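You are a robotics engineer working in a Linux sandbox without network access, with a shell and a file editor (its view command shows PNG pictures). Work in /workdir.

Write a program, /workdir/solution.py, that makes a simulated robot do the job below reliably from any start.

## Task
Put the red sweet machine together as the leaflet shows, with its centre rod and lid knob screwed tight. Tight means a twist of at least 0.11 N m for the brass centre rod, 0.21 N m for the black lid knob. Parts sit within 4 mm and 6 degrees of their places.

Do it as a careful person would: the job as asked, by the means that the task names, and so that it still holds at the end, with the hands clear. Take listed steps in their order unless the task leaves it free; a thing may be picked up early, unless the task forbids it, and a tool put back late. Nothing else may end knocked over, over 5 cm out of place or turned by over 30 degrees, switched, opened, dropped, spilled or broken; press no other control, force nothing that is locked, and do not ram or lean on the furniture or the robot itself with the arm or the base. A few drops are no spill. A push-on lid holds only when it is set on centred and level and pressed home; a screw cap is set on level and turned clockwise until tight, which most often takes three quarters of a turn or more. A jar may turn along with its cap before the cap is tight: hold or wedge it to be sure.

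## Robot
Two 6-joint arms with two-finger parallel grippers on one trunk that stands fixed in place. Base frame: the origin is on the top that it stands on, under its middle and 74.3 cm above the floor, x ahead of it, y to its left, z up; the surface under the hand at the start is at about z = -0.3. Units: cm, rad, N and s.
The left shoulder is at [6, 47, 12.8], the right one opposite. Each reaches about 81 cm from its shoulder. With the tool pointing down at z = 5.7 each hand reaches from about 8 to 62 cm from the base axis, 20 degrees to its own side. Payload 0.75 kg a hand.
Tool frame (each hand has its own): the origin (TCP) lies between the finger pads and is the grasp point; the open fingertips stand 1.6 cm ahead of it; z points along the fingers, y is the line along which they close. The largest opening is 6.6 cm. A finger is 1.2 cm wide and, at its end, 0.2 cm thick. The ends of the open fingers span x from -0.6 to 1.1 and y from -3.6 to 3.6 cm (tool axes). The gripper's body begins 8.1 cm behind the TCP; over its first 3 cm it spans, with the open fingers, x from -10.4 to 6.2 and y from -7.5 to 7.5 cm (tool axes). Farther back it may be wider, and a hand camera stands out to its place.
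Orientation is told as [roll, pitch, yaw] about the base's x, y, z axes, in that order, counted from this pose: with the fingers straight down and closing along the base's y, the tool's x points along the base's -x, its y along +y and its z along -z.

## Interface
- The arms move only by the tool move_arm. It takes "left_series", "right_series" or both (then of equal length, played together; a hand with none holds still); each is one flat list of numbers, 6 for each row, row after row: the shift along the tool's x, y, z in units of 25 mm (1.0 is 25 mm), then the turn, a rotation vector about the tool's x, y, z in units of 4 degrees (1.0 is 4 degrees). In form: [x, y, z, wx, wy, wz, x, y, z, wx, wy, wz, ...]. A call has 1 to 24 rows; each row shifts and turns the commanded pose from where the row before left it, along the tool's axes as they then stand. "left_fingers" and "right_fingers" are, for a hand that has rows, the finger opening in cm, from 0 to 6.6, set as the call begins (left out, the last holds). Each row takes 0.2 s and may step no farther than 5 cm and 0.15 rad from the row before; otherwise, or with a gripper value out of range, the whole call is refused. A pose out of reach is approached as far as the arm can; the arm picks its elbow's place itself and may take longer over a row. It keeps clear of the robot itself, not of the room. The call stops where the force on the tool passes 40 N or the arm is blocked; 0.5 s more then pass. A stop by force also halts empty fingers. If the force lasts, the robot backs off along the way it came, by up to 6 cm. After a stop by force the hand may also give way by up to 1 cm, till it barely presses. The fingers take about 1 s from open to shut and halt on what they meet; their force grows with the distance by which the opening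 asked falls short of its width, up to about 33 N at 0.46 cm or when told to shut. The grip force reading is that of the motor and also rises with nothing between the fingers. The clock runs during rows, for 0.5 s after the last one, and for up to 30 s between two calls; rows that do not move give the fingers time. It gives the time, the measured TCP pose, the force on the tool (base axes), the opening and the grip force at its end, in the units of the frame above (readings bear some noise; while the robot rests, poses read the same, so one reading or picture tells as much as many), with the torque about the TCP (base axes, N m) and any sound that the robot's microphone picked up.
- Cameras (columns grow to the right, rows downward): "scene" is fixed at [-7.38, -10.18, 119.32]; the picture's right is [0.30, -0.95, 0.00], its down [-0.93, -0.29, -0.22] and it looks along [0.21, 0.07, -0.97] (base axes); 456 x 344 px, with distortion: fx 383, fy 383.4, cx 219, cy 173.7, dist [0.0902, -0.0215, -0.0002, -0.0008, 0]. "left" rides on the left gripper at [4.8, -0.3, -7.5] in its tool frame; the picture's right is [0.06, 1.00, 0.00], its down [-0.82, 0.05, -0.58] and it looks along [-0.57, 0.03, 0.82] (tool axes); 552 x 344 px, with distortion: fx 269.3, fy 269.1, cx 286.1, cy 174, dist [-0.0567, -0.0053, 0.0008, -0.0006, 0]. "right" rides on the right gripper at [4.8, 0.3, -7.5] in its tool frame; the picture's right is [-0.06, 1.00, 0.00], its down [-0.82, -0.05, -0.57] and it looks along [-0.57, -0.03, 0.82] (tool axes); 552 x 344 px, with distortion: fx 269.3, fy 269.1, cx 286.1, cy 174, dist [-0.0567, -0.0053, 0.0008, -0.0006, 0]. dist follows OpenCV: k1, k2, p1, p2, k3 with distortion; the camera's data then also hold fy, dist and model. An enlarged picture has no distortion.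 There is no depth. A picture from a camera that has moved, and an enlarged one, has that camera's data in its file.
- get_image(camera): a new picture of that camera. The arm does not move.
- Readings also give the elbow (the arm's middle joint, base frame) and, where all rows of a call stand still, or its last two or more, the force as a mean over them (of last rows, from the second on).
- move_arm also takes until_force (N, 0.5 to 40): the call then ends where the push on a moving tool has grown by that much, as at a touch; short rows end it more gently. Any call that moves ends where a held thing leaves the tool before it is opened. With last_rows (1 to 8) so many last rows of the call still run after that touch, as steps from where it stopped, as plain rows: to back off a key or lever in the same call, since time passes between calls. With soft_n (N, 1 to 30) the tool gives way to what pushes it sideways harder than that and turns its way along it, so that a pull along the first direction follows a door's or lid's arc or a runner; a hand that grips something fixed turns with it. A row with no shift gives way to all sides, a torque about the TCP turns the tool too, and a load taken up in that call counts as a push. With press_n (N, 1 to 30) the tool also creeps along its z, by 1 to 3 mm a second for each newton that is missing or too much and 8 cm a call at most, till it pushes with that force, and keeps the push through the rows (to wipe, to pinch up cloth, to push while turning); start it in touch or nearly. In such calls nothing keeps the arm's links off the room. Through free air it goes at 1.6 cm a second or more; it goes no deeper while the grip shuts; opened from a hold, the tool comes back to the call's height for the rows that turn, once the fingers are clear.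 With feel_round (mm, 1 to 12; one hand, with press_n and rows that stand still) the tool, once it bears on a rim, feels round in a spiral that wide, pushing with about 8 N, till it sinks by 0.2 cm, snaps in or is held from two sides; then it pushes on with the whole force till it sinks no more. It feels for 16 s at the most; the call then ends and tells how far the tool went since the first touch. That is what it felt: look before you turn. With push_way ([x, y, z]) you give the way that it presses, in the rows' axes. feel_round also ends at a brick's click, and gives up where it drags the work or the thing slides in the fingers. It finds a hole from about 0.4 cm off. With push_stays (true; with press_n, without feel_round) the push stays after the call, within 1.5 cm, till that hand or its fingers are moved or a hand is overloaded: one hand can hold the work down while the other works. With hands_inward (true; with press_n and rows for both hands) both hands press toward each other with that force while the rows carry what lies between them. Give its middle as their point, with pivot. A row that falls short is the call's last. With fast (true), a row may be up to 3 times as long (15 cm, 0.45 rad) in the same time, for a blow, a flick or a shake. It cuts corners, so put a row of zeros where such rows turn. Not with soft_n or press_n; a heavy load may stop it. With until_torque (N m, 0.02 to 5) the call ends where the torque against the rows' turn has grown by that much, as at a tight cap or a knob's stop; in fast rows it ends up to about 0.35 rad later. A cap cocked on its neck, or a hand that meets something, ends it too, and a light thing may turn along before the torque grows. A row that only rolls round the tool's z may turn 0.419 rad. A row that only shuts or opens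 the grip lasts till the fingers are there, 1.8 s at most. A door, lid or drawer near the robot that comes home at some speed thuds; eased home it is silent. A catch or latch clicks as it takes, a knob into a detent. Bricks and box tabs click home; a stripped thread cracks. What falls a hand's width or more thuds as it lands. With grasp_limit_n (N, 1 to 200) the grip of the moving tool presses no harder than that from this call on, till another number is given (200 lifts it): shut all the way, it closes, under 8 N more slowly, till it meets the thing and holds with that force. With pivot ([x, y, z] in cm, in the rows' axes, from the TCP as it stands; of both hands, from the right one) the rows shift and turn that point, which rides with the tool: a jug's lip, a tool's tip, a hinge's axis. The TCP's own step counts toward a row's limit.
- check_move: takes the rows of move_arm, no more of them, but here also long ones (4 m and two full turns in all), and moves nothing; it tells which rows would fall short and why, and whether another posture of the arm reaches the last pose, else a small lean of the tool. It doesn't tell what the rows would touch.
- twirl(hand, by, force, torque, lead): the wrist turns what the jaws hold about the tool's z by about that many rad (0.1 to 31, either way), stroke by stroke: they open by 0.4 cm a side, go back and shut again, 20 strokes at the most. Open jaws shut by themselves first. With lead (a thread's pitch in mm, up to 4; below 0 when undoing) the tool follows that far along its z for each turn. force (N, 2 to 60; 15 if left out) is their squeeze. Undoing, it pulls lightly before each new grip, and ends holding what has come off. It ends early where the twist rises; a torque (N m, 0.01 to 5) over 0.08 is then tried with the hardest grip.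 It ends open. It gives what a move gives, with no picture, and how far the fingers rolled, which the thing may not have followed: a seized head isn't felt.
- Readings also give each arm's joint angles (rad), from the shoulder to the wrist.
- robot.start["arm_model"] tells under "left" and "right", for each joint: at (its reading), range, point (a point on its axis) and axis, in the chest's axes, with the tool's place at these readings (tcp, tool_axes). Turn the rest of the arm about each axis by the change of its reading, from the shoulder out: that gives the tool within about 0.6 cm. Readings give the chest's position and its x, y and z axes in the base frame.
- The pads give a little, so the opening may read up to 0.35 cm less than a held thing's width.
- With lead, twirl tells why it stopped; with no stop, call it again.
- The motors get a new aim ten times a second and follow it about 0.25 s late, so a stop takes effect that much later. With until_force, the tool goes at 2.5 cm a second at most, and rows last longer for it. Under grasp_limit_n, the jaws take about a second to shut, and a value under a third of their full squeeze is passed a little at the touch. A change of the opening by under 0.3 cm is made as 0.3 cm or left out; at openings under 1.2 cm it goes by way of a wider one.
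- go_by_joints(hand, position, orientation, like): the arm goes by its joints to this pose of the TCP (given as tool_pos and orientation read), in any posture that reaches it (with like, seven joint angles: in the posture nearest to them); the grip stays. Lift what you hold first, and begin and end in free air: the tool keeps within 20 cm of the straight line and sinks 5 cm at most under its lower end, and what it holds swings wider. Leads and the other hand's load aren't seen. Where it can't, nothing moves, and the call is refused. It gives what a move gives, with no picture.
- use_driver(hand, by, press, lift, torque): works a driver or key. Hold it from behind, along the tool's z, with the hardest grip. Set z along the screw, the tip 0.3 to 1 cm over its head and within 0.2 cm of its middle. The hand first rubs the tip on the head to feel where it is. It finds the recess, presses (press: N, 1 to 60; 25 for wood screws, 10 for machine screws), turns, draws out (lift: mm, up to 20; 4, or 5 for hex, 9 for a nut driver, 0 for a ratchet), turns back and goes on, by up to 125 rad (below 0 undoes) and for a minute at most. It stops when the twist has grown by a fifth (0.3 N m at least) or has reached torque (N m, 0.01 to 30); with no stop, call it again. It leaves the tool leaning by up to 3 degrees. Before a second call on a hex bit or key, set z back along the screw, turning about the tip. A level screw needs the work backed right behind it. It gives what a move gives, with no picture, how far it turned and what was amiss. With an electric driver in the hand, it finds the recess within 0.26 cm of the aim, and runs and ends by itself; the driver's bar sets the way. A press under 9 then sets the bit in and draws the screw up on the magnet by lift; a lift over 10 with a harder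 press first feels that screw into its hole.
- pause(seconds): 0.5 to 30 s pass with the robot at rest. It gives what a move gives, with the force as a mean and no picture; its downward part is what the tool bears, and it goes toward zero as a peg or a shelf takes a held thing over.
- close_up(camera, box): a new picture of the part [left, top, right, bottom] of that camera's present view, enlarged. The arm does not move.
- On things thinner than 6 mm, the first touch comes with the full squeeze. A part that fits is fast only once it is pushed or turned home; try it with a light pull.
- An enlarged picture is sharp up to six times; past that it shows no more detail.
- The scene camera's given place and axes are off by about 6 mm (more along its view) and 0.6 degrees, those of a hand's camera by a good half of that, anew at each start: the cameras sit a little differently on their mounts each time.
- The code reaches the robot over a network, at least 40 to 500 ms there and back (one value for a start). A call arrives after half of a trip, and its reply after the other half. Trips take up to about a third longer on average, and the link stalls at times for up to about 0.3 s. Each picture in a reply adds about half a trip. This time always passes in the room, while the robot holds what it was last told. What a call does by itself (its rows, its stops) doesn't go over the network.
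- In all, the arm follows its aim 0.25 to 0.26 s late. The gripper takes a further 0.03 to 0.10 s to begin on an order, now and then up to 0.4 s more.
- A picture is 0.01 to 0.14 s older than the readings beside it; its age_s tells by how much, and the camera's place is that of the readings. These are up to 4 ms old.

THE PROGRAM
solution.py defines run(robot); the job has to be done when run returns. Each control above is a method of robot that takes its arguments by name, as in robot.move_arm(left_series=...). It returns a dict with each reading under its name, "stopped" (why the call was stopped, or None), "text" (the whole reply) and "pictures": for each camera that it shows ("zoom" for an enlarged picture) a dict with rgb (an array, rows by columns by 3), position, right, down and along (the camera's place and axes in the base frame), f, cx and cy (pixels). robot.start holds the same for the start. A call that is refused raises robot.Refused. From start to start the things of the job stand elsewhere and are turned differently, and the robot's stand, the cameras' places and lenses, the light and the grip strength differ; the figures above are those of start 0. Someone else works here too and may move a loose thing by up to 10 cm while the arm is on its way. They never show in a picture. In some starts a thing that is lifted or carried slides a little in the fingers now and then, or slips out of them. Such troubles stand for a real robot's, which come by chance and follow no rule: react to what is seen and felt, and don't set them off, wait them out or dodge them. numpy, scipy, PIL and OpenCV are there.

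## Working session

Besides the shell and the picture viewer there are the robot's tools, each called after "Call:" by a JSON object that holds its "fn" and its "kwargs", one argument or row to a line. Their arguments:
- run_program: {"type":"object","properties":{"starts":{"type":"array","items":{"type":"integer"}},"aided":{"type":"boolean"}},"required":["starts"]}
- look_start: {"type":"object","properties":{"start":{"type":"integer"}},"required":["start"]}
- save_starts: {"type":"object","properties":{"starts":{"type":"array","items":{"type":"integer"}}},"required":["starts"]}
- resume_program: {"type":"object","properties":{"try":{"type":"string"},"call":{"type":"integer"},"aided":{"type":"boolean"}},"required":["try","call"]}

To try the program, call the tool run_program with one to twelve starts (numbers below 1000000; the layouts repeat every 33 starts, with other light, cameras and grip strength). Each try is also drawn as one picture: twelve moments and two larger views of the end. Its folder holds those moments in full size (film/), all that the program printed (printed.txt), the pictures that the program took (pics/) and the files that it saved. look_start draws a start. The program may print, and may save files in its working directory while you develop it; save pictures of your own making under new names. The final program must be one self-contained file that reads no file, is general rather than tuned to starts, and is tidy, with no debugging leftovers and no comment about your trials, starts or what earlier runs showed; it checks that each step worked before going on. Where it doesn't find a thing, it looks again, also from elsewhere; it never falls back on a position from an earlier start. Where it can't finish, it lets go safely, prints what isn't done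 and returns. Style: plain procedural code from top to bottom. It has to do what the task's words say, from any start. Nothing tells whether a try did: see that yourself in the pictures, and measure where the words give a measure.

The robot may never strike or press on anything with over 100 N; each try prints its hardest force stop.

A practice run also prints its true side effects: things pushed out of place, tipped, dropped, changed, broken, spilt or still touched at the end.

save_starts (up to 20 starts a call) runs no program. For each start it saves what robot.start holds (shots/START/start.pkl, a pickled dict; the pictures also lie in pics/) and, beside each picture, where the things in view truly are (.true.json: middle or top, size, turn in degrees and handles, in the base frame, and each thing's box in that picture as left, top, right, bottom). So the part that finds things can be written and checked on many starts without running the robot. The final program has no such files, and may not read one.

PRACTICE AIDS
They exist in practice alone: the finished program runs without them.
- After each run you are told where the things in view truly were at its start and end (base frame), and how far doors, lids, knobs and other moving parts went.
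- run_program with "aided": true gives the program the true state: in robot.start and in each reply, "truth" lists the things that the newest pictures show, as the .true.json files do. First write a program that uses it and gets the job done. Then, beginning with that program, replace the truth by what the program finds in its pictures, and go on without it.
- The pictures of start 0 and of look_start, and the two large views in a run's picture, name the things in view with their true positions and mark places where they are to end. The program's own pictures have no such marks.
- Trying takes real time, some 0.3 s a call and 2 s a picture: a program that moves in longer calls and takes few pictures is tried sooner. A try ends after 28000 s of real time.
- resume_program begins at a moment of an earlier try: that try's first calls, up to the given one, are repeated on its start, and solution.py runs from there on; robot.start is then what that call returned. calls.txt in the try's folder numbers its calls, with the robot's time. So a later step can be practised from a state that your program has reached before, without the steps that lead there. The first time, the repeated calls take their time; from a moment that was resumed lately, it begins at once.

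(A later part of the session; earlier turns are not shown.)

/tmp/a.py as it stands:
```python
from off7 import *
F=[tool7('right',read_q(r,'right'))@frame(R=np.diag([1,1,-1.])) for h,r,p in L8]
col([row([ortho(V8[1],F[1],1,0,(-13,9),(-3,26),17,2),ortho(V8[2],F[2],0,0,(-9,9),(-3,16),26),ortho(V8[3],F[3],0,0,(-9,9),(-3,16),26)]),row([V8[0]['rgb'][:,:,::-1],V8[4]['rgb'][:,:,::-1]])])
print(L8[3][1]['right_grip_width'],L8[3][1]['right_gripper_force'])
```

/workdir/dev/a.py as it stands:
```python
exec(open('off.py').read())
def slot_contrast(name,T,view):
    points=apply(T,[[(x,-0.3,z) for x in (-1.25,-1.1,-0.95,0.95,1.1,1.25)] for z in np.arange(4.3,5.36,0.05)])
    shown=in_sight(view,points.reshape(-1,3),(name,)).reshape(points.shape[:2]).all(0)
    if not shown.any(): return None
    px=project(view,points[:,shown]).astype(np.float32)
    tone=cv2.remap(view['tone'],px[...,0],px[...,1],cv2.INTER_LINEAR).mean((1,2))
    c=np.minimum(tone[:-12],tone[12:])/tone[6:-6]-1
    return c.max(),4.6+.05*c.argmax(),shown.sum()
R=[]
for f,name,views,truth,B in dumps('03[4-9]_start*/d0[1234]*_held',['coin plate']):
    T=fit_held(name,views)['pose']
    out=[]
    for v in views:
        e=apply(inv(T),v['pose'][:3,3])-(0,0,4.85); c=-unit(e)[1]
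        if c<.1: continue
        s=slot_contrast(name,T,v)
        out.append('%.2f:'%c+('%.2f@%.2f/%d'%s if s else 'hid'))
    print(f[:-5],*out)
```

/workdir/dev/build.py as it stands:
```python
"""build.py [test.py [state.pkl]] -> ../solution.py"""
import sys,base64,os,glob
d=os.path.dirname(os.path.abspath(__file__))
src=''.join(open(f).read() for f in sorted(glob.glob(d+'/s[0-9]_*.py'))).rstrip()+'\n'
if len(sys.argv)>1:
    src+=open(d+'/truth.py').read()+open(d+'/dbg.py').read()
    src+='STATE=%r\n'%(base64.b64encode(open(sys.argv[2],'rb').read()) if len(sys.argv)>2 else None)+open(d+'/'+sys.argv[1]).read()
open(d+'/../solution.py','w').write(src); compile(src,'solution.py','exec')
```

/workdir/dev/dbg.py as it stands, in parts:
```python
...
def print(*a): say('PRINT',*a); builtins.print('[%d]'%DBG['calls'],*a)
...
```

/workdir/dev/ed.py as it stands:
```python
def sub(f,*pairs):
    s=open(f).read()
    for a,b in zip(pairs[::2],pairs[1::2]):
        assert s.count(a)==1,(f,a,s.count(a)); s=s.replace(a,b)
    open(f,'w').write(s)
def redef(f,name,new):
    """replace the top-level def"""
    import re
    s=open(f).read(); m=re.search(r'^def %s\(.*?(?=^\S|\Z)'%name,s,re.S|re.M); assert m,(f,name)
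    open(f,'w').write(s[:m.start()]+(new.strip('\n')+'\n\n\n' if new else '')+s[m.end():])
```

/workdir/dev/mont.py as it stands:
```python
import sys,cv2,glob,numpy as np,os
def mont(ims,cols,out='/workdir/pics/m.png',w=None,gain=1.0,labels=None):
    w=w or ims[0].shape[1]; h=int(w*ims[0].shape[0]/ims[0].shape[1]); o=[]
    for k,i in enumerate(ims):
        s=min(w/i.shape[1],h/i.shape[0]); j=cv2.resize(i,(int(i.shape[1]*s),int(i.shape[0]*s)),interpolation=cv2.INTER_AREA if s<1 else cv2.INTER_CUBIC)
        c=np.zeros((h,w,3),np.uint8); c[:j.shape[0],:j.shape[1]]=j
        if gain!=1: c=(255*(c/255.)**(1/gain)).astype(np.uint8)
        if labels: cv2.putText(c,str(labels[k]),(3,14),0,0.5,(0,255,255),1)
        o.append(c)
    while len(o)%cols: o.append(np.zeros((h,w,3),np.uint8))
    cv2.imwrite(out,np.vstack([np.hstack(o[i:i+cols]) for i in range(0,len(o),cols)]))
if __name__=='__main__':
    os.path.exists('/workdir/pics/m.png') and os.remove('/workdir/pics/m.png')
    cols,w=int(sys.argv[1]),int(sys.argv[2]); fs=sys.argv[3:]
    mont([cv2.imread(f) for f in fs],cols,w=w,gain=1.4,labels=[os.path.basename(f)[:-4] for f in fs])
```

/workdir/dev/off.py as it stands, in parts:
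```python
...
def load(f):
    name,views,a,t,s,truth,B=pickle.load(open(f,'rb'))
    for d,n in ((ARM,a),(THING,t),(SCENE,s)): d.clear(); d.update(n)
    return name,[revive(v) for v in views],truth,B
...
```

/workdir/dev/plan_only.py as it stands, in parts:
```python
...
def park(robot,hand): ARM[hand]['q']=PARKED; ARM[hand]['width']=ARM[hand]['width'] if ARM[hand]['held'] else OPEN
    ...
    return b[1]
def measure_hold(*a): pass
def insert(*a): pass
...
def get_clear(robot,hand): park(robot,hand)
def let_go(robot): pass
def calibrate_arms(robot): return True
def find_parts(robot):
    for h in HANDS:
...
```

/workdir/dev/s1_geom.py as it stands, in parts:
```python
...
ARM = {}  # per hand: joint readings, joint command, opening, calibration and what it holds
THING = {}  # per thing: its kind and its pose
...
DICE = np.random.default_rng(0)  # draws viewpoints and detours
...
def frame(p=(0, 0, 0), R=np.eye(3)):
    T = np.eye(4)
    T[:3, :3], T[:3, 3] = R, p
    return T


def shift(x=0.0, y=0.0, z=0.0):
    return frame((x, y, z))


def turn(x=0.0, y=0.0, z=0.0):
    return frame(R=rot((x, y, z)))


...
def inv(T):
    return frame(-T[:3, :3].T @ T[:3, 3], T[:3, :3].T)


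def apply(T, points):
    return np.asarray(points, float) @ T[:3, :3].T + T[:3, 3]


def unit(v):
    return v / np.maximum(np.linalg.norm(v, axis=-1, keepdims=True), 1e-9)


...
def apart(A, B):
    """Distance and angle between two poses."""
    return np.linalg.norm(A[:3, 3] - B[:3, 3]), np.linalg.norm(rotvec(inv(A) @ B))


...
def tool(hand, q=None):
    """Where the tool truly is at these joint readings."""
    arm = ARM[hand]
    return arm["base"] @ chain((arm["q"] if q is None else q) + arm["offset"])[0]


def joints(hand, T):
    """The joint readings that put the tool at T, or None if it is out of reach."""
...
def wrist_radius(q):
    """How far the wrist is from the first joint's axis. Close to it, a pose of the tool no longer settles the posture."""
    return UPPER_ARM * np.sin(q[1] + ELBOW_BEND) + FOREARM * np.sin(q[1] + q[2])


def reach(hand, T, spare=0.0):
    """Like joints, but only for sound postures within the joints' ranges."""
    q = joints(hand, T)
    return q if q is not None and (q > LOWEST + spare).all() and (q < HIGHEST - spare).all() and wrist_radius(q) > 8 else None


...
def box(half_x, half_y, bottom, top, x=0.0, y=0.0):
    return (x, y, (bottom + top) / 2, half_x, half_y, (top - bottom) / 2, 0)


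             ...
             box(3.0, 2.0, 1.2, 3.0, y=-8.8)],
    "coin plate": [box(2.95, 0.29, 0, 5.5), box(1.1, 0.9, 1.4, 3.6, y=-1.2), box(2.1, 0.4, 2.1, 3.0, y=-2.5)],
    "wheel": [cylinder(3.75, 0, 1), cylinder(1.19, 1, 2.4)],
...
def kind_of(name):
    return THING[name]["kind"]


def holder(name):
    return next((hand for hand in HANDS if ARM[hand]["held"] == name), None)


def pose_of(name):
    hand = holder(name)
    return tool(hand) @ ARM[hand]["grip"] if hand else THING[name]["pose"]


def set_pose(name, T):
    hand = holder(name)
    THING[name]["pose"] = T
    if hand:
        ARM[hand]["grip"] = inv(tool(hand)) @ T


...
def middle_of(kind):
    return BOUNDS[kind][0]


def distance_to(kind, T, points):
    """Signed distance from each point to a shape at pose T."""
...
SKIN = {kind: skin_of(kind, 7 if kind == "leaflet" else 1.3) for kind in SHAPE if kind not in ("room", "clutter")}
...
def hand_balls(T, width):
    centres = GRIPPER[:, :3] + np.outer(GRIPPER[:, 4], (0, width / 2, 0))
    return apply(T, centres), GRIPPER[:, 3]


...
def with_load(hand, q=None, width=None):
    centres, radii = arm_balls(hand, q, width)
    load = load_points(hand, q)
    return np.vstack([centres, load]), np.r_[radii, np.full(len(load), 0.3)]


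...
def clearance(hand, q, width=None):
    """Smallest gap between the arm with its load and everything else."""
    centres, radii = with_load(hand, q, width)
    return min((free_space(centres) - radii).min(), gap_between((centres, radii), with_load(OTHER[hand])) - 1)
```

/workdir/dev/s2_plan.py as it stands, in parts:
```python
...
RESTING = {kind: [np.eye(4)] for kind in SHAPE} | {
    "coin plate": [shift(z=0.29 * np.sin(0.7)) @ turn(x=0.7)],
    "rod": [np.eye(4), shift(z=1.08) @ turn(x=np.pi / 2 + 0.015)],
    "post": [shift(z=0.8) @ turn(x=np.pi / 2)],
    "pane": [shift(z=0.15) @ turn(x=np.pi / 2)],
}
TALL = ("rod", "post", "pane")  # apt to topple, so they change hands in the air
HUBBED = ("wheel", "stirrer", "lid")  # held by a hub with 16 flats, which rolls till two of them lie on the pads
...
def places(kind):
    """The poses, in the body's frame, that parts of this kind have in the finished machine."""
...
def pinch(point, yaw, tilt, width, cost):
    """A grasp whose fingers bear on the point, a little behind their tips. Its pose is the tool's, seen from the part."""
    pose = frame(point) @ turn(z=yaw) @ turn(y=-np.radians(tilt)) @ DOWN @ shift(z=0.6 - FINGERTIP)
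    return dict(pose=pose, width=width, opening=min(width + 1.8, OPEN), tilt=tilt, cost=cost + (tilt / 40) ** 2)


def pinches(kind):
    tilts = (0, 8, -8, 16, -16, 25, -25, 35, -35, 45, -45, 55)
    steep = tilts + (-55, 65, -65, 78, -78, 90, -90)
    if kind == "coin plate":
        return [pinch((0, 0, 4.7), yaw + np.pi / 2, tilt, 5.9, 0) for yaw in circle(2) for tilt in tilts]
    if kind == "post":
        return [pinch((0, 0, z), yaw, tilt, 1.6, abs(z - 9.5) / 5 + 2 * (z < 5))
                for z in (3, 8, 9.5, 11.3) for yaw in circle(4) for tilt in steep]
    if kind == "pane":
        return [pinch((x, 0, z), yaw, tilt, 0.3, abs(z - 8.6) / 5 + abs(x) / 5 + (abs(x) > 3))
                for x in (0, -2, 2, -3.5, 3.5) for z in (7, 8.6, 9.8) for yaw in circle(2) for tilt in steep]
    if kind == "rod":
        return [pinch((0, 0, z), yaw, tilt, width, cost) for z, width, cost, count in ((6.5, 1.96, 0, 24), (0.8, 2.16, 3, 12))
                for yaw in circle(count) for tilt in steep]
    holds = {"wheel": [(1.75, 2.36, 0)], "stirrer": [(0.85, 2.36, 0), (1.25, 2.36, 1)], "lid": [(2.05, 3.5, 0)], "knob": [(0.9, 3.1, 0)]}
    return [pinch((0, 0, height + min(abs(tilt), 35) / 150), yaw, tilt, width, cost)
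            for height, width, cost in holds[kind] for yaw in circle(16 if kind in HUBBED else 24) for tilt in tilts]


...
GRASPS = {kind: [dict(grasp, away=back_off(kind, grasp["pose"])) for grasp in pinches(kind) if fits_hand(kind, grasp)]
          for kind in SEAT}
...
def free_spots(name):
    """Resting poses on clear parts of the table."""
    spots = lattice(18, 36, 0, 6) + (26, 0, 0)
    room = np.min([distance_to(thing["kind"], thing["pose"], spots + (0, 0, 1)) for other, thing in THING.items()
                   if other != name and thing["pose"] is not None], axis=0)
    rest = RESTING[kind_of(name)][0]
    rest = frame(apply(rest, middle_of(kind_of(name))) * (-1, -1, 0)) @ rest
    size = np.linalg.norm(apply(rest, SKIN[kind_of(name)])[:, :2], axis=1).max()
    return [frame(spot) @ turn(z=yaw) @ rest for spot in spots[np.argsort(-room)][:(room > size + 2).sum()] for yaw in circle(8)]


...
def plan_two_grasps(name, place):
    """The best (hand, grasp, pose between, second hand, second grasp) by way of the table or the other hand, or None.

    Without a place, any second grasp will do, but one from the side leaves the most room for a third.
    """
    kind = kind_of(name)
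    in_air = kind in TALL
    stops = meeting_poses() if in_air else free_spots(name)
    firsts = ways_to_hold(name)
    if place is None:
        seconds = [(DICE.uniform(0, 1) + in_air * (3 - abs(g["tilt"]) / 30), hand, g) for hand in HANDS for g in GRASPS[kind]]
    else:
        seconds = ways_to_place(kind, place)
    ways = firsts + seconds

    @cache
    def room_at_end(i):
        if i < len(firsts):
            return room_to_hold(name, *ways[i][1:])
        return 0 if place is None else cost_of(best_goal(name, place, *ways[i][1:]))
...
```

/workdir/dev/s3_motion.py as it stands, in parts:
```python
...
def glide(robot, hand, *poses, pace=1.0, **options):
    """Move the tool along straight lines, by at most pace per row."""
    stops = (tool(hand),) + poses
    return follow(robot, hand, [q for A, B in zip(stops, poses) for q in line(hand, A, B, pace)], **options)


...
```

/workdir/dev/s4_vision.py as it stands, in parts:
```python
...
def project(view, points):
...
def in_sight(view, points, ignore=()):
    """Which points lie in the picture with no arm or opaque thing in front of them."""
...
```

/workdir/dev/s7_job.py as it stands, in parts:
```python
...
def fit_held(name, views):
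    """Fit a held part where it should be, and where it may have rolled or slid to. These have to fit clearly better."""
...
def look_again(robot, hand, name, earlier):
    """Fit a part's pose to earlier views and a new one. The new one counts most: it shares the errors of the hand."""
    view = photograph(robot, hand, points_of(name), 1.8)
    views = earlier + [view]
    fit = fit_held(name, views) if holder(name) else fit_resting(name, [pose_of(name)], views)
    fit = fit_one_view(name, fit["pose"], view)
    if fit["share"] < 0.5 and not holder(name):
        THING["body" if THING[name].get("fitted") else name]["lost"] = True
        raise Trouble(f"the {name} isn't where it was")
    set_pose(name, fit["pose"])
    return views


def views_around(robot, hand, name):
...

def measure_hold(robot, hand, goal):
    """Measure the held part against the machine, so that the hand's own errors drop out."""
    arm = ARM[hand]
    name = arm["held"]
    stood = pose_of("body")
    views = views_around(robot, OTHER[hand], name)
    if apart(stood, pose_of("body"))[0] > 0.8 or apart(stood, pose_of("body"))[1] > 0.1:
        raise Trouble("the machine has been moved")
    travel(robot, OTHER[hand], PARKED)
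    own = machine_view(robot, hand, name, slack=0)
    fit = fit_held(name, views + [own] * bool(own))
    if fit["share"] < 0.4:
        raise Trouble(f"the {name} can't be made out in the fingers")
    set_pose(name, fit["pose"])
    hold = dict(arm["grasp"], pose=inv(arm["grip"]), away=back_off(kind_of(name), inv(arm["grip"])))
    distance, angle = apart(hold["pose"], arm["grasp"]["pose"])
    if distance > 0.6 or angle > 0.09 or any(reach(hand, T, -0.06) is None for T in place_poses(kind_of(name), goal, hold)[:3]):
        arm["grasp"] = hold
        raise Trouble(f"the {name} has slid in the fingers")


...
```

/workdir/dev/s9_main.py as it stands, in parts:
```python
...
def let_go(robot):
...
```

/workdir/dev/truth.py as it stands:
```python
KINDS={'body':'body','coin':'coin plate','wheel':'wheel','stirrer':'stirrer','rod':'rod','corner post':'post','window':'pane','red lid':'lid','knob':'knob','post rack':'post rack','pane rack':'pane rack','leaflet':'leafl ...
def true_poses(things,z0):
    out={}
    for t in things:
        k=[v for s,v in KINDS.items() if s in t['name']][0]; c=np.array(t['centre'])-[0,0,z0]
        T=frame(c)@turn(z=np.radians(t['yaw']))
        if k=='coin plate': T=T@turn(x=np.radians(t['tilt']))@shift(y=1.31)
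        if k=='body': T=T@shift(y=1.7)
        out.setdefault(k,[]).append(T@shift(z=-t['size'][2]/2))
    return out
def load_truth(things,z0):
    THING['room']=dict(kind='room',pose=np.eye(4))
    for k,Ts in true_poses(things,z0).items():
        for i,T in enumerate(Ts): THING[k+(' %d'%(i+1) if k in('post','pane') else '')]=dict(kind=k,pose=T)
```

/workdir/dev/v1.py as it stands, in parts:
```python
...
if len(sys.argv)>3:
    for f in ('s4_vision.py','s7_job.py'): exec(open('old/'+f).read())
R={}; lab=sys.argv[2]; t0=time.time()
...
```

```bash
cd /workdir/dev; python3 a.py | paste - - 
```

```text
034/39/d0188 0.76:0.76@4.95/6 0.26:0.16@4.95/6	034/41/d0207 0.69:0.66@4.85/6 0.64:0.56@4.85/6
034/45/d0195 0.29:hid	034/47/d0220 0.53:0.55@4.90/6 0.62:0.54@4.90/6
034/48/d0185 0.57:0.67@4.85/6	034/51/d0183 0.88:0.69@4.95/6 0.24:0.13@4.80/6
034/55/d0179 0.62:0.76@4.95/6 0.82:0.84@5.00/5 0.51:0.45@4.90/6	035/66/d0183 0.58:hid 0.55:0.65@4.95/6
035/67/d0185 0.19:0.29@4.80/3	035/68/d0183 0.45:0.60@4.95/6 0.14:0.02@5.05/6
035/69/d0183 0.43:0.44@4.95/6 0.22:0.05@4.75/6	035/70/d0193 0.56:0.56@4.90/6 0.45:0.34@4.75/6
035/71/d0181 0.81:0.60@4.80/6 0.28:0.35@4.80/5	035/75/d0195 0.76:0.77@4.90/6 0.59:0.52@4.85/6
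035/76/d0183 0.64:0.54@4.80/6	035/77/d0189 0.56:0.50@4.85/3 0.74:0.56@4.90/6
035/79/d0183 0.27:0.25@4.95/3	035/80/d0214 0.54:0.59@5.00/6 0.61:0.55@4.95/6
035/83/d0214 0.53:0.62@4.85/4	036/82/d0230 0.70:hid
036/85/d0231 0.68:0.84@4.95/6 0.54:0.61@4.85/6	036/86/d0198 0.44:0.46@5.00/6
036/87/d0183 0.72:0.58@4.95/6 0.26:0.10@4.60/6	036/89/d0200 0.79:0.80@4.95/6
036/89/d0216 0.57:0.68@4.85/6	036/90/d0192 0.52:0.73@4.95/4
036/91/d0187	036/92/d0195 0.57:0.63@4.85/6 0.25:0.12@4.80/6
036/93/d0195 0.66:0.68@5.00/6 0.36:0.23@4.80/6	036/94/d0223 0.57:0.52@4.90/6 0.63:0.52@4.85/6
036/95/d0224 0.16:hid 0.62:0.55@4.90/6	036/96/d0187 0.72:0.95@4.95/6 0.61:0.56@4.75/6
038/104/d0190 0.74:0.56@4.85/6 0.56:0.68@4.95/6	038/107/d0218 0.68:0.57@4.90/6 0.63:0.53@4.90/6
038/111/d0197 0.32:hid 0.61:0.56@4.90/6	038/115/d0221 0.52:0.56@4.90/3 0.68:0.69@4.80/6
038/120/d0194 0.43:0.49@4.90/6 0.24:0.10@4.80/6	038/120/d0232 0.88:0.68@4.85/6 0.18:0.04@4.70/6
038/123/d0197 0.49:0.63@4.95/4 0.57:0.56@4.90/6	038/124/d0192
038/126/d0194 0.66:0.67@4.90/6 0.37:0.26@4.85/6	038/129/d0190 0.66:0.64@4.95/6 0.65:0.58@4.80/6
038/97/d0194 0.72:0.80@4.95/5	038/98/d0217 0.20:hid 0.48:0.43@4.90/6
038/99/d0193 0.70:0.60@4.90/6 0.55:0.83@5.00/6 0.21:0.08@4.75/6	039/100/d0190 0.20:0.29@4.90/3
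039/101/d0191 0.52:0.64@4.95/6 0.41:0.02@4.60/6	039/101/d0237 0.57:0.64@4.90/6 0.61:0.63@4.85/6
039/102/d0190 0.26:0.13@4.95/3 0.26:0.09@4.65/6	039/103/d0198 0.60:0.63@4.85/6 0.54:0.60@4.80/6
039/104/d0190 0.74:0.57@4.90/6 0.52:0.57@4.95/6	039/105/d0187 0.58:0.61@4.95/5
039/106/d0192 0.32:0.24@4.85/6	039/108/d0198 0.72:0.87@4.95/6 0.59:0.59@4.95/6
039/109/d0190 0.58:0.52@4.80/6	039/110/d0235 0.79:-0.00@4.60/6 0.62:0.01@5.05/6
039/112/d0193	039/113/d0224 0.48:hid 0.61:0.56@4.90/6
```

```bash
cd /workdir/dev; cat > a.py <<'E'
from ed import *
sub('s1_geom.py','box(1.1, 0.9, 1.4, 3.6, y=-1.2), box(2.1, 0.4, 2.1, 3.0, y=-2.5)','box(1.1, 0.9, 1.65, 3.85, y=-1.2), box(2.1, 0.4, 2.2, 3.3, y=-2.5)')
sub('s2_plan.py','''TALL = ("rod"''','''UPSIDE_DOWN = shift(z=5.5) @ turn(y=np.pi)  # the coin plate has the same outline this way up
TALL = ("rod"''',
'''        return [pinch((0, 0, 4.7), yaw + np.pi / 2, tilt, 5.9, 0) for yaw in circle(2) for tilt in tilts]
''','''        return [pinch((0, 0, 4.7 if tilt in tilts else 2.75), yaw + np.pi / 2, tilt, 5.9, 0)
                for yaw in circle(2) for tilt in tilts + (70, -70, 80, -80, 90, -90, 100, -100, 110, -110)]
''',
'''    rest = RESTING[kind_of(name)][0]
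    rest = frame(apply(rest, middle_of(kind_of(name))) * (-1, -1, 0)) @ rest
    size = np.linalg.norm(apply(rest, SKIN[kind_of(name)])[:, :2], axis=1).max()
    return [frame(spot) @ turn(z=yaw) @ rest for spot in spots[np.argsort(-room)][:(room > size + 2).sum()] for yaw in circle(8)]
''','''    kind = kind_of(name)
    rest = frame(apply(RESTING[kind][0], middle_of(kind)) * (-1, -1, 0)) @ RESTING[kind][0]
    if kind == "coin plate" and holder(name) and ARM[holder(name)]["grip"][2, 2] > 0.5:
        rest = rest @ UPSIDE_DOWN  # held by its foot, it can't be stood on that
    size = np.linalg.norm(apply(rest, SKIN[kind])[:, :2], axis=1).max()
    return [frame(spot) @ turn(z=yaw) @ rest for spot in spots[np.argsort(-room)][:(room > size + 2).sum()] for yaw in circle(8)]
''')
sub('s7_job.py','''def measure_hold(''','''def lacks_slot(name, views):
    """Whether the coin plate's front is in plain view, and has no dark slot near its top."""
    T, contrasts = pose_of(name), []
    points = apply(T, [[(x, -0.3, z) for x in (-1.25, -1.1, -0.95, 0.95, 1.1, 1.25)] for z in np.linspace(4.3, 5.35, 22)])
    for view in views:
        shown = in_sight(view, points.reshape(-1, 3), (name,)).reshape(points.shape[:2]).all(0)
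        if shown.any() and unit(points.mean((0, 1)) - view["pose"][:3, 3]) @ T[:3, 1] > 0.4:
            pixels = project(view, points[:, shown]).astype(np.float32)
            tone = cv2.remap(view["tone"], pixels[..., 0], pixels[..., 1], cv2.INTER_LINEAR).mean((1, 2))
            contrasts.append((np.minimum(tone[:-12], tone[12:]) / tone[6:-6]).max())
    return max(contrasts, default=np.inf) < 1.1


def measure_hold(''','''    set_pose(name, fit["pose"])
    hold = dict(''','''    set_pose(name, fit["pose"])
    if name == "coin plate" and apart(inv(arm["grip"]), arm["grasp"]["pose"])[1] < 0.09 and lacks_slot(name, views):
        set_pose(name, fit["pose"] @ UPSIDE_DOWN)
    hold = dict(''','''    fit = fit_held(name, views + [own] * bool(own))
''','''    views += [own] * bool(own)
    fit = fit_held(name, views)
''','has slid in the fingers','''isn't held as planned''')
E
python3 a.py; grep -n "PRINT\|DROPPED" ../runs/039_start104/log.txt | tail -14 | cut -c1-160; cat > b.py <<'E'
exec(open('off.py').read())
name,views,truth,B=load('../runs/039_start104/d1100_rest.pkl')
print(name,{h:(a['q'],a['held'],a['width']) for h,a in ARM.items()})
L=[l.split() for l in open('../runs/039_start104/motion.txt')]
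for l in L[-6:]: print(l[:4],np.array(l[10:16],float))
print([ (g['tilt'],apply(g['pose'],(0,0,0)).round(1)) for g in GRASPS['coin plate'] if abs(g['tilt'])>60])
E
python3 b.py
```

```text
229:[717] PRINT Trying again: drop post 3
304:[1111] DROPPED pane 2 [10.51 27.17  4.56]
305:[1111] PRINT Trying again: drop pane 2
306:[1112] PRINT Trying again: no clear way for the left arm
307:[1112] PRINT Trying again: no clear way for the left arm
308:[1112] PRINT Trying again: no clear way for the left arm
309:[1112] PRINT Trying again: no clear way for the left arm
310:[1112] PRINT Trying again: no clear way for the left arm
311:[1112] PRINT Trying again: no clear way for the left arm
312:[1112] PRINT Trying again: no clear way for the left arm
313:[1112] PRINT Trying again: no clear way for the left arm
314:[1112] PRINT Trying again: no clear way for the left arm
315:[1112] PRINT Stopped because no clear way for the left arm. Not done: pane, lid, knob.
316:[1112] PRINT The left hand isn't clear: no clear way for the left arm
pane 2 {'left': (array([-1.38, -0.01,  1.92,  0.03,  1.71, -0.05]), None, 4.5), 'right': (array([ 0.  , -0.55,  1.55, -0.  ,  1.95, -0.  ]), None, 6.6)}
['1106', '0', '0', '0'] [-1.37 -0.    2.16  0.04  1.46 -0.07]
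['1107', '0', '0', '0'] [-1.37  0.    2.15  0.04  1.46 -0.07]
['1108', '0', '0', '0'] [-1.37  0.    2.15  0.04  1.46 -0.06]
['1110', '0', '0', '1'] [-1.37 -0.07  2.08  0.03  1.6  -0.06]
['1111', '0', '0', '0'] [-1.37 -0.07  2.08  0.04  1.6  -0.06]
['1112', '0', '0', '0'] [-1.37 -0.07  2.08  0.04  1.6  -0.06]
[(70, array([-0. , -0.9,  3.1])), (-70, array([0. , 0.9, 3.1])), (80, array([-0. , -1. ,  2.9])), (-80, array([0. , 1. , 2.9])), (90, array([-0. , -1. ,  2.8])), (-90, array([0. , 1. , 2.8])), (100, array([-0. , -1. ,  2.6])), (-100, array([0. , 1. , 2.6])), (110, array([-0. , -0.9,  2.4])), (-110, array([0. , 0.9, 2.4])), (70, array([0. , 0.9, 3.1])), (-70, array([-0. , -0.9,  3.1])), (80, array([0. , 1. , 2.9])), (-80, array([-0. , -1. ,  2.9])), (90, array([0. , 1. , 2.8])), (-90, array([-0. , -1. ,  2.8])), (100, array([0. , 1. , 2.6])), (-100, array([-0. , -1. ,  2.6])), (110, array([0. , 0.9, 2.4])), (-110, array([-0. , -0.9,  2.4]))]
```

```bash
cd /workdir/dev; cat > b.py <<'E'
exec(open('off.py').read())
name,views,truth,B=load('../runs/039_start104/d1100_rest.pkl')
a=ARM['left']; a['q']=np.array([-1.374,-0.071,2.082,0.037,1.601,-0.063]); a['width']=2.1
T=THING[name]['pose'].copy(); T[:3,3]=(10.51,27.17,4.56); THING[name]['pose']=T
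T=tool('left'); print(T)
for d in range(0,20,1):
    q=joints('left',T@shift(z=-d))
    if q is None: print(d,None); break
    c,r=with_load('left',q)
    who=min(((distance_to(t['kind'],t['pose'],c)-r).min(),n) for n,t in THING.items() if t['pose'] is not None)
    print(d,q,round(clearance('left',q),2),who,wrist_radius(q))
E
python3 b.py
```

```text
[[-0.28  0.96 -0.06 10.72]
 [ 0.86  0.28  0.42 24.85]
 [ 0.42  0.06 -0.9  12.55]
 [ 0.    0.    0.    1.  ]]
0 [-1.37 -0.07  2.08  0.04  1.6  -0.06] 0.88 (np.float64(0.8772058607691606), 'pane 2') 30.95312348054905
1 [-1.37 -0.07  2.05  0.04  1.63 -0.06] 0.88 (np.float64(0.878421673705853), 'pane 2') 31.381920525256778
2 [-1.37 -0.07  2.01  0.04  1.67 -0.06] 0.88 (np.float64(0.8796374866425489), 'pane 2') 31.810753270872254
3 [-1.38 -0.07  1.98  0.04  1.7  -0.06] 0.88 (np.float64(0.8808532995792377), 'pane 2') 32.23962177367632
4 [-1.38 -0.06  1.94  0.04  1.73 -0.06] 0.88 (np.float64(0.8820691125159372), 'pane 2') 32.66852684643867
5 [-1.38 -0.06  1.9   0.04  1.76 -0.06] 0.89 (np.float64(0.885443969958031), 'pane 2') 33.0974700225209
6 [-1.38 -0.05  1.87  0.04  1.8  -0.06] 1.28 (np.float64(1.2776972201021999), 'pane 2') 33.52645353737502
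7 [-1.38 -0.04  1.83  0.04  1.83 -0.06] 2.04 (np.float64(2.038004097319371), 'pane 2') 33.95548032832032
8 [-1.38 -0.04  1.79  0.04  1.86 -0.06] 2.94 (np.float64(2.938408536503517), 'pane 2') 34.38455405416621
9 [-1.38 -0.03  1.75  0.04  1.89 -0.06] 3.89 (np.float64(3.886320767945364), 'pane 2') 34.81367913718915
10 [-1.38 -0.02  1.7   0.04  1.92 -0.06] 4.85 (np.float64(4.854664829199742), 'pane 2') 35.24286083126954
11 [-1.38 -0.01  1.66  0.04  1.96 -0.06] 5.52 (np.float64(5.517138761120183), 'pane 1') 35.67210532181399
12 [-1.38  0.01  1.62  0.04  1.99 -0.06] 6.19 (np.float64(6.188524486870326), 'pane 1') 36.101419865695014
13 [-1.38  0.02  1.57  0.04  2.02 -0.06] 6.92 (np.float64(6.916022045763006), 'pane 1') 36.53081298326563
14 [-1.38  0.03  1.52  0.04  2.06 -0.06] 7.31 (np.float64(7.308521638528525), 'rod') 36.96029472026904
15 [-1.38  0.05  1.47  0.04  2.09 -0.06] 7.67 (np.float64(7.672925019959207), 'rod') 37.38987700639099
16 [-1.38  0.07  1.42  0.04  2.12 -0.06] 8.12 (np.float64(8.11630750400839), 'rod') 37.81957415146149
17 [-1.38  0.08  1.37  0.04  2.16 -0.06] 8.63 (np.float64(8.629556373470031), 'rod') 38.24940354386806
18 [-1.38  0.1   1.31  0.04  2.2  -0.06] 9.11 (np.float64(9.106487179357776), 'room') 38.679386656174664
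19 [-1.38  0.13  1.25  0.04  2.23 -0.06] 8.84 (np.float64(8.838837513562899), 'room') 39.10955053546769
```

```bash
cd /workdir/dev; cat > a.py <<'E'
from ed import *
redef('s9_main.py','get_clear','''
def get_clear(robot, hand):
    """Draw the hand out of a tight spot: upward with a part, backward without."""
    arm, T = ARM[hand], tool(hand)
    if not arm["held"] and "grasp" in arm and arm["width"] < arm["grasp"]["width"] + 0.5:
        follow(robot, hand, [arm["q"]] * 4, **{hand + "_fingers": arm["grasp"]["opening"]})
    best, widest = None, clearance(hand, arm["q"])
    for distance in range(1, 16):
        pose = shift(z=distance) @ T if arm["held"] else T @ shift(z=-distance)
        q = reach(hand, pose, -0.12)
        if q is None or widest > 1.5:
            break
        if clearance(hand, q) > widest + 0.1:
            best, widest = pose, clearance(hand, q)
    if best is not None:
        glide(robot, hand, best, pace=0.5)
    park(robot, hand)
''')
E
python3 a.py; cat > b.py <<'E'
exec(open('off.py').read())
name,views,truth,B=load('../runs/039_start104/d1100_rest.pkl')
a=ARM['left']; a['q']=np.array([-1.374,-0.071,2.082,0.037,1.601,-0.063]); a['width']=2.1
T=THING[name]['pose'].copy(); T[:3,3]=(10.51,27.17,4.56); THING[name]['pose']=T
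def follow(robot,hand,path,*a,**k): ARM[hand]['q']=path[-1]; print('to',path[-1],len(path))
def set_fingers(*a,**k): pass
get_clear(None,'left')
E
python3 b.py
# planning test: coin plate found to be upside down at the first measure_hold
sed -e 's/^def measure_hold(\*a): pass/def measure_hold(robot,hand,goal):\n    a=ARM[hand]; n=a["held"]\n    if n=="coin plate" and not THING[n].get("fl"):\n        THING[n]["fl"]=1; set_pose(n,pose_of(n)@UPSIDE_DOWN); a["grasp"]=dict(a["grasp"],pose=inv(a["grip"]),away=back_off(n,inv(a["grip"]))); raise Trouble("flip")\nfor k in list(SEAT)[1:]: pass/' plan_only.py > plan_flip.py
python3 - <<'E'
s=open('plan_flip.py').read()
s=s.replace("def let_go(robot): pass","def let_go(robot): pass\ndef places(kind,old=places): return old(kind) if kind=='coin plate' else []\nTWIST.clear()")
open('plan_flip.py','w').write(s)
E
(python3 plan_flip.py $(seq 200 216) > o1.txt &  python3 plan_flip.py $(seq 217 232) > o2.txt; wait); cat o1.txt o2.txt | cut -c1-200
```

```text
to [-1.38 -0.04  1.83  0.04  1.83 -0.06] 14
to [ 0.   -0.55  1.55  0.    1.95  0.  ] 15
Still running in the background as job /tmp/bash_jobs.1000/faf953eb473d (pid 31759).
```

```bash
cd /workdir/dev; cat o1.txt o2.txt | cut -c1-220
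```

```text
200/2 n=3 0s coR-16 ? _ coR-80 _ coL8
201/3 n=3 0s coR8 ? _ coL-80 _ coR8
202/4 n=3 0s coL0 ? _ coL100 _ coL0
203/5 n=3 1s coR-35 ? _ coR-80 _ coL8
204/6 n=1 79s coL-45 ? _ ? ? ? ? ? ? ? ? ? ? 
   !!Stopped because no grasp brings a coin plate to its place. Not done: coin plate, wheel, stirrer, rod, post, pane, lid, knob.[('coin plate', None)]
205/7 n=3 1s coR45 ? _ coL-80 _ coR8
206/8 n=4 1s coR-25 _ coL8 ? _ coR100 _ coL0
207/9 n=3 3s coR8 ? _ coR100 _ coR0
208/10 n=3 0s coL-8 ? _ coL-80 _ coL-8
209/11 n=3 1s coR8 ? _ coR-80 _ coL8
210/12 n=3 0s coL8 ? _ coR-80 _ coL8
211/13 n=3 1s coL-45 ? _ coL-80 _ coL8
212/14 n=2 212s coR-16 _ coL8 ? _ ? ? ? ? ? ? ? ? ? 
   !!Stopped because no grasp brings a coin plate to its place. Not done: coin plate, wheel, stirrer, rod, post, pane, lid, knob.[('coin plate', None)]
213/15 n=3 3s coL35 ? _ coL100 _ coL-16
214/16 n=2 87s coR-8 _ coL0 ? _ ? ? ? ? ? ? ? ? ? 
   !!Stopped because no grasp brings a coin plate to its place. Not done: coin plate, wheel, stirrer, rod, post, pane, lid, knob.[('coin plate', None)]
217/19 n=4 0s coR-35 _ coL0 ? _ coR-80 _ coL-8
218/20 n=1 518s coR-25 ? _ ? ? ? ? ? ? ? ? ? ? 
   !!Stopped because no grasp brings a coin plate to its place. Not done: coin plate, wheel, stirrer, rod, post, pane, lid, knob.[('coin plate', None)]
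```

```bash
cd /workdir/dev; kill -- -$(cat /tmp/bash_jobs.1000/faf953eb473d/pid); cat > b.py <<'E'
exec(open('off.py').read())
for yaw in circle(2):
  for tilt in (60,-60,70,-70,75,-75,80,-80,85,-85,90,-90,95,100,-100,105,110,-110,120):
    g=pinch((0,0,2.75),yaw+np.pi/2,tilt,5.9,0)
    if g['pose'][1,3]<0: continue
    o=[]
    for R in (RESTING['coin plate'][0],RESTING['coin plate'][0]@UPSIDE_DOWN):
        c,r=hand_balls(R@g['pose'],6.6); o.append((c[:,2]-r).min())
    print(round(yaw,1),tilt,np.array(o))
E
python3 b.py
```

```text
0.0 -60 [ 1.53 -2.31]
0.0 -70 [ 1.48 -0.63]
0.0 -75 [1.47 0.24]
0.0 -80 [1.45 1.1 ]
0.0 -85 [1.45 1.45]
0.0 -90 [0.24 1.45]
0.0 -100 [-2.51  1.45]
0.0 -110 [-5.2   1.48]
3.1 60 [ 1.53 -7.75]
3.1 70 [ 1.48 -5.2 ]
3.1 75 [ 1.47 -3.87]
3.1 80 [ 1.45 -2.51]
3.1 85 [ 1.45 -1.14]
3.1 90 [1.45 0.24]
3.1 95 [1.45 1.45]
3.1 100 [1.1  1.45]
3.1 105 [0.24 1.47]
3.1 110 [-0.63  1.48]
3.1 120 [-2.31  1.53]
```

```bash
cd /workdir/dev; cat > a.py <<'E'
from ed import *
sub('s2_plan.py','''        return [pinch((0, 0, 4.7 if tilt in tilts else 2.75), yaw + np.pi / 2, tilt, 5.9, 0)
                for yaw in circle(2) for tilt in tilts + (70, -70, 80, -80, 90, -90, 100, -100, 110, -110)]
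''','''        from_behind = [pinch((0, 0, 2.75), np.pi / 2, -83, 5.9, 0), pinch((0, 0, 2.75), -np.pi / 2, 97, 5.9, 0)]  # to turn it over
        return [pinch((0, 0, 4.7), yaw + np.pi / 2, tilt, 5.9, 0) for yaw in circle(2) for tilt in tilts] + from_behind
''','''(DICE.uniform(0, 1) + in_air * (3 - abs(g["tilt"]) / 30), hand, g)''','''(DICE.uniform(0, 1) + 4 - abs(g["tilt"]) / 25, hand, g)''')
E
python3 a.py
(timeout 250 python3 plan_flip.py $(seq 200 216) > o1.txt &  timeout 250 python3 plan_flip.py $(seq 217 232) > o2.txt; wait); cat o1.txt o2.txt | cut -c1-200 | paste - -
```

```text
200/2 n=3 0s coR-16 ? _ coR-83 _ coL8	201/3 n=3 2s coR8 ? _ coR-83 _ coR8
202/4 n=3 0s coL0 ? _ coL-83 _ coL0	203/5 n=3 1s coR-35 ? _ coL-83 _ coL8
204/6 n=3 2s coL-45 ? _ coL97 _ coL-25	205/7 n=3 1s coR45 ? _ coL-83 _ coR8
206/8 n=4 0s coR-25 _ coL8 ? _ coR97 _ coL0	207/9 n=3 1s coR8 ? _ coR-83 _ coR8
208/10 n=3 0s coL-8 ? _ coL97 _ coL-8	209/11 n=3 0s coR8 ? _ coR-83 _ coL8
210/12 n=3 0s coL8 ? _ coR-83 _ coL8	211/13 n=3 1s coL-45 ? _ coL-83 _ coL8
212/14 n=4 1s coR-16 _ coL8 ? _ coR97 _ coL8	213/15 n=3 0s coL35 ? _ coR-83 _ coL8
214/16 n=4 1s coR-8 _ coL0 ? _ coR-83 _ coL8	215/17 n=4 1s coR45 _ coR-8 ? _ coR97 _ coL8
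216/18 n=3 1s coR0 ? _ coR-83 _ coL8	217/19 n=4 0s coR-35 _ coL0 ? _ coR-83 _ coL-8
218/20 n=3 1s coR-25 ? _ coR-83 _ coL8	219/21 n=3 1s coR25 ? _ coR-83 _ coL0
220/22 n=3 0s coL0 ? _ coR-83 _ coR8	221/23 n=3 1s coR25 ? _ coL-83 _ coL8
222/24 n=3 1s coR8 ? _ coL97 _ coR0	223/25 n=3 0s coR8 ? _ coR-83 _ coR8
224/26 n=3 1s coL-16 ? _ coL97 _ coL-16	225/27 n=3 0s coR-8 ? _ coR-83 _ coR8
226/28 n=4 1s coR-25 _ coR8 ? _ coR-83 _ coR8	227/29 n=4 1s coR-35 _ coL8 ? _ coL97 _ coL8
228/30 n=3 0s coR-25 ? _ coL-83 _ coL8	229/31 n=3 0s coR8 ? _ coR-83 _ coR8
230/32 n=4 1s coR55 _ coL0 ? _ coL-83 _ coL-8	231/0 n=3 1s coR-16 ? _ coR-83 _ coR0
232/1 n=3 0s coL35 ? _ coR-83 _ coL8	
```

```bash
cd /workdir/dev; cat > e14.py <<'E'
# coin plate only; the program is told that it lies upside down, so it really turns it over, and has to notice
@wrap
def _find_parts(old,robot):
    r=old(robot); set_pose('coin plate',pose_of('coin plate')@UPSIDE_DOWN); return r
@wrap
def _lacks_slot(old,name,views): r=old(name,views); print('lacks slot',r); return r
@wrap
def _advance(old,robot,kind,place):
    if kind!='coin plate': raise RuntimeError('end of test')
    return old(robot,kind,place)
E
python3 build.py e14.py
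```

```text
(no output)
```

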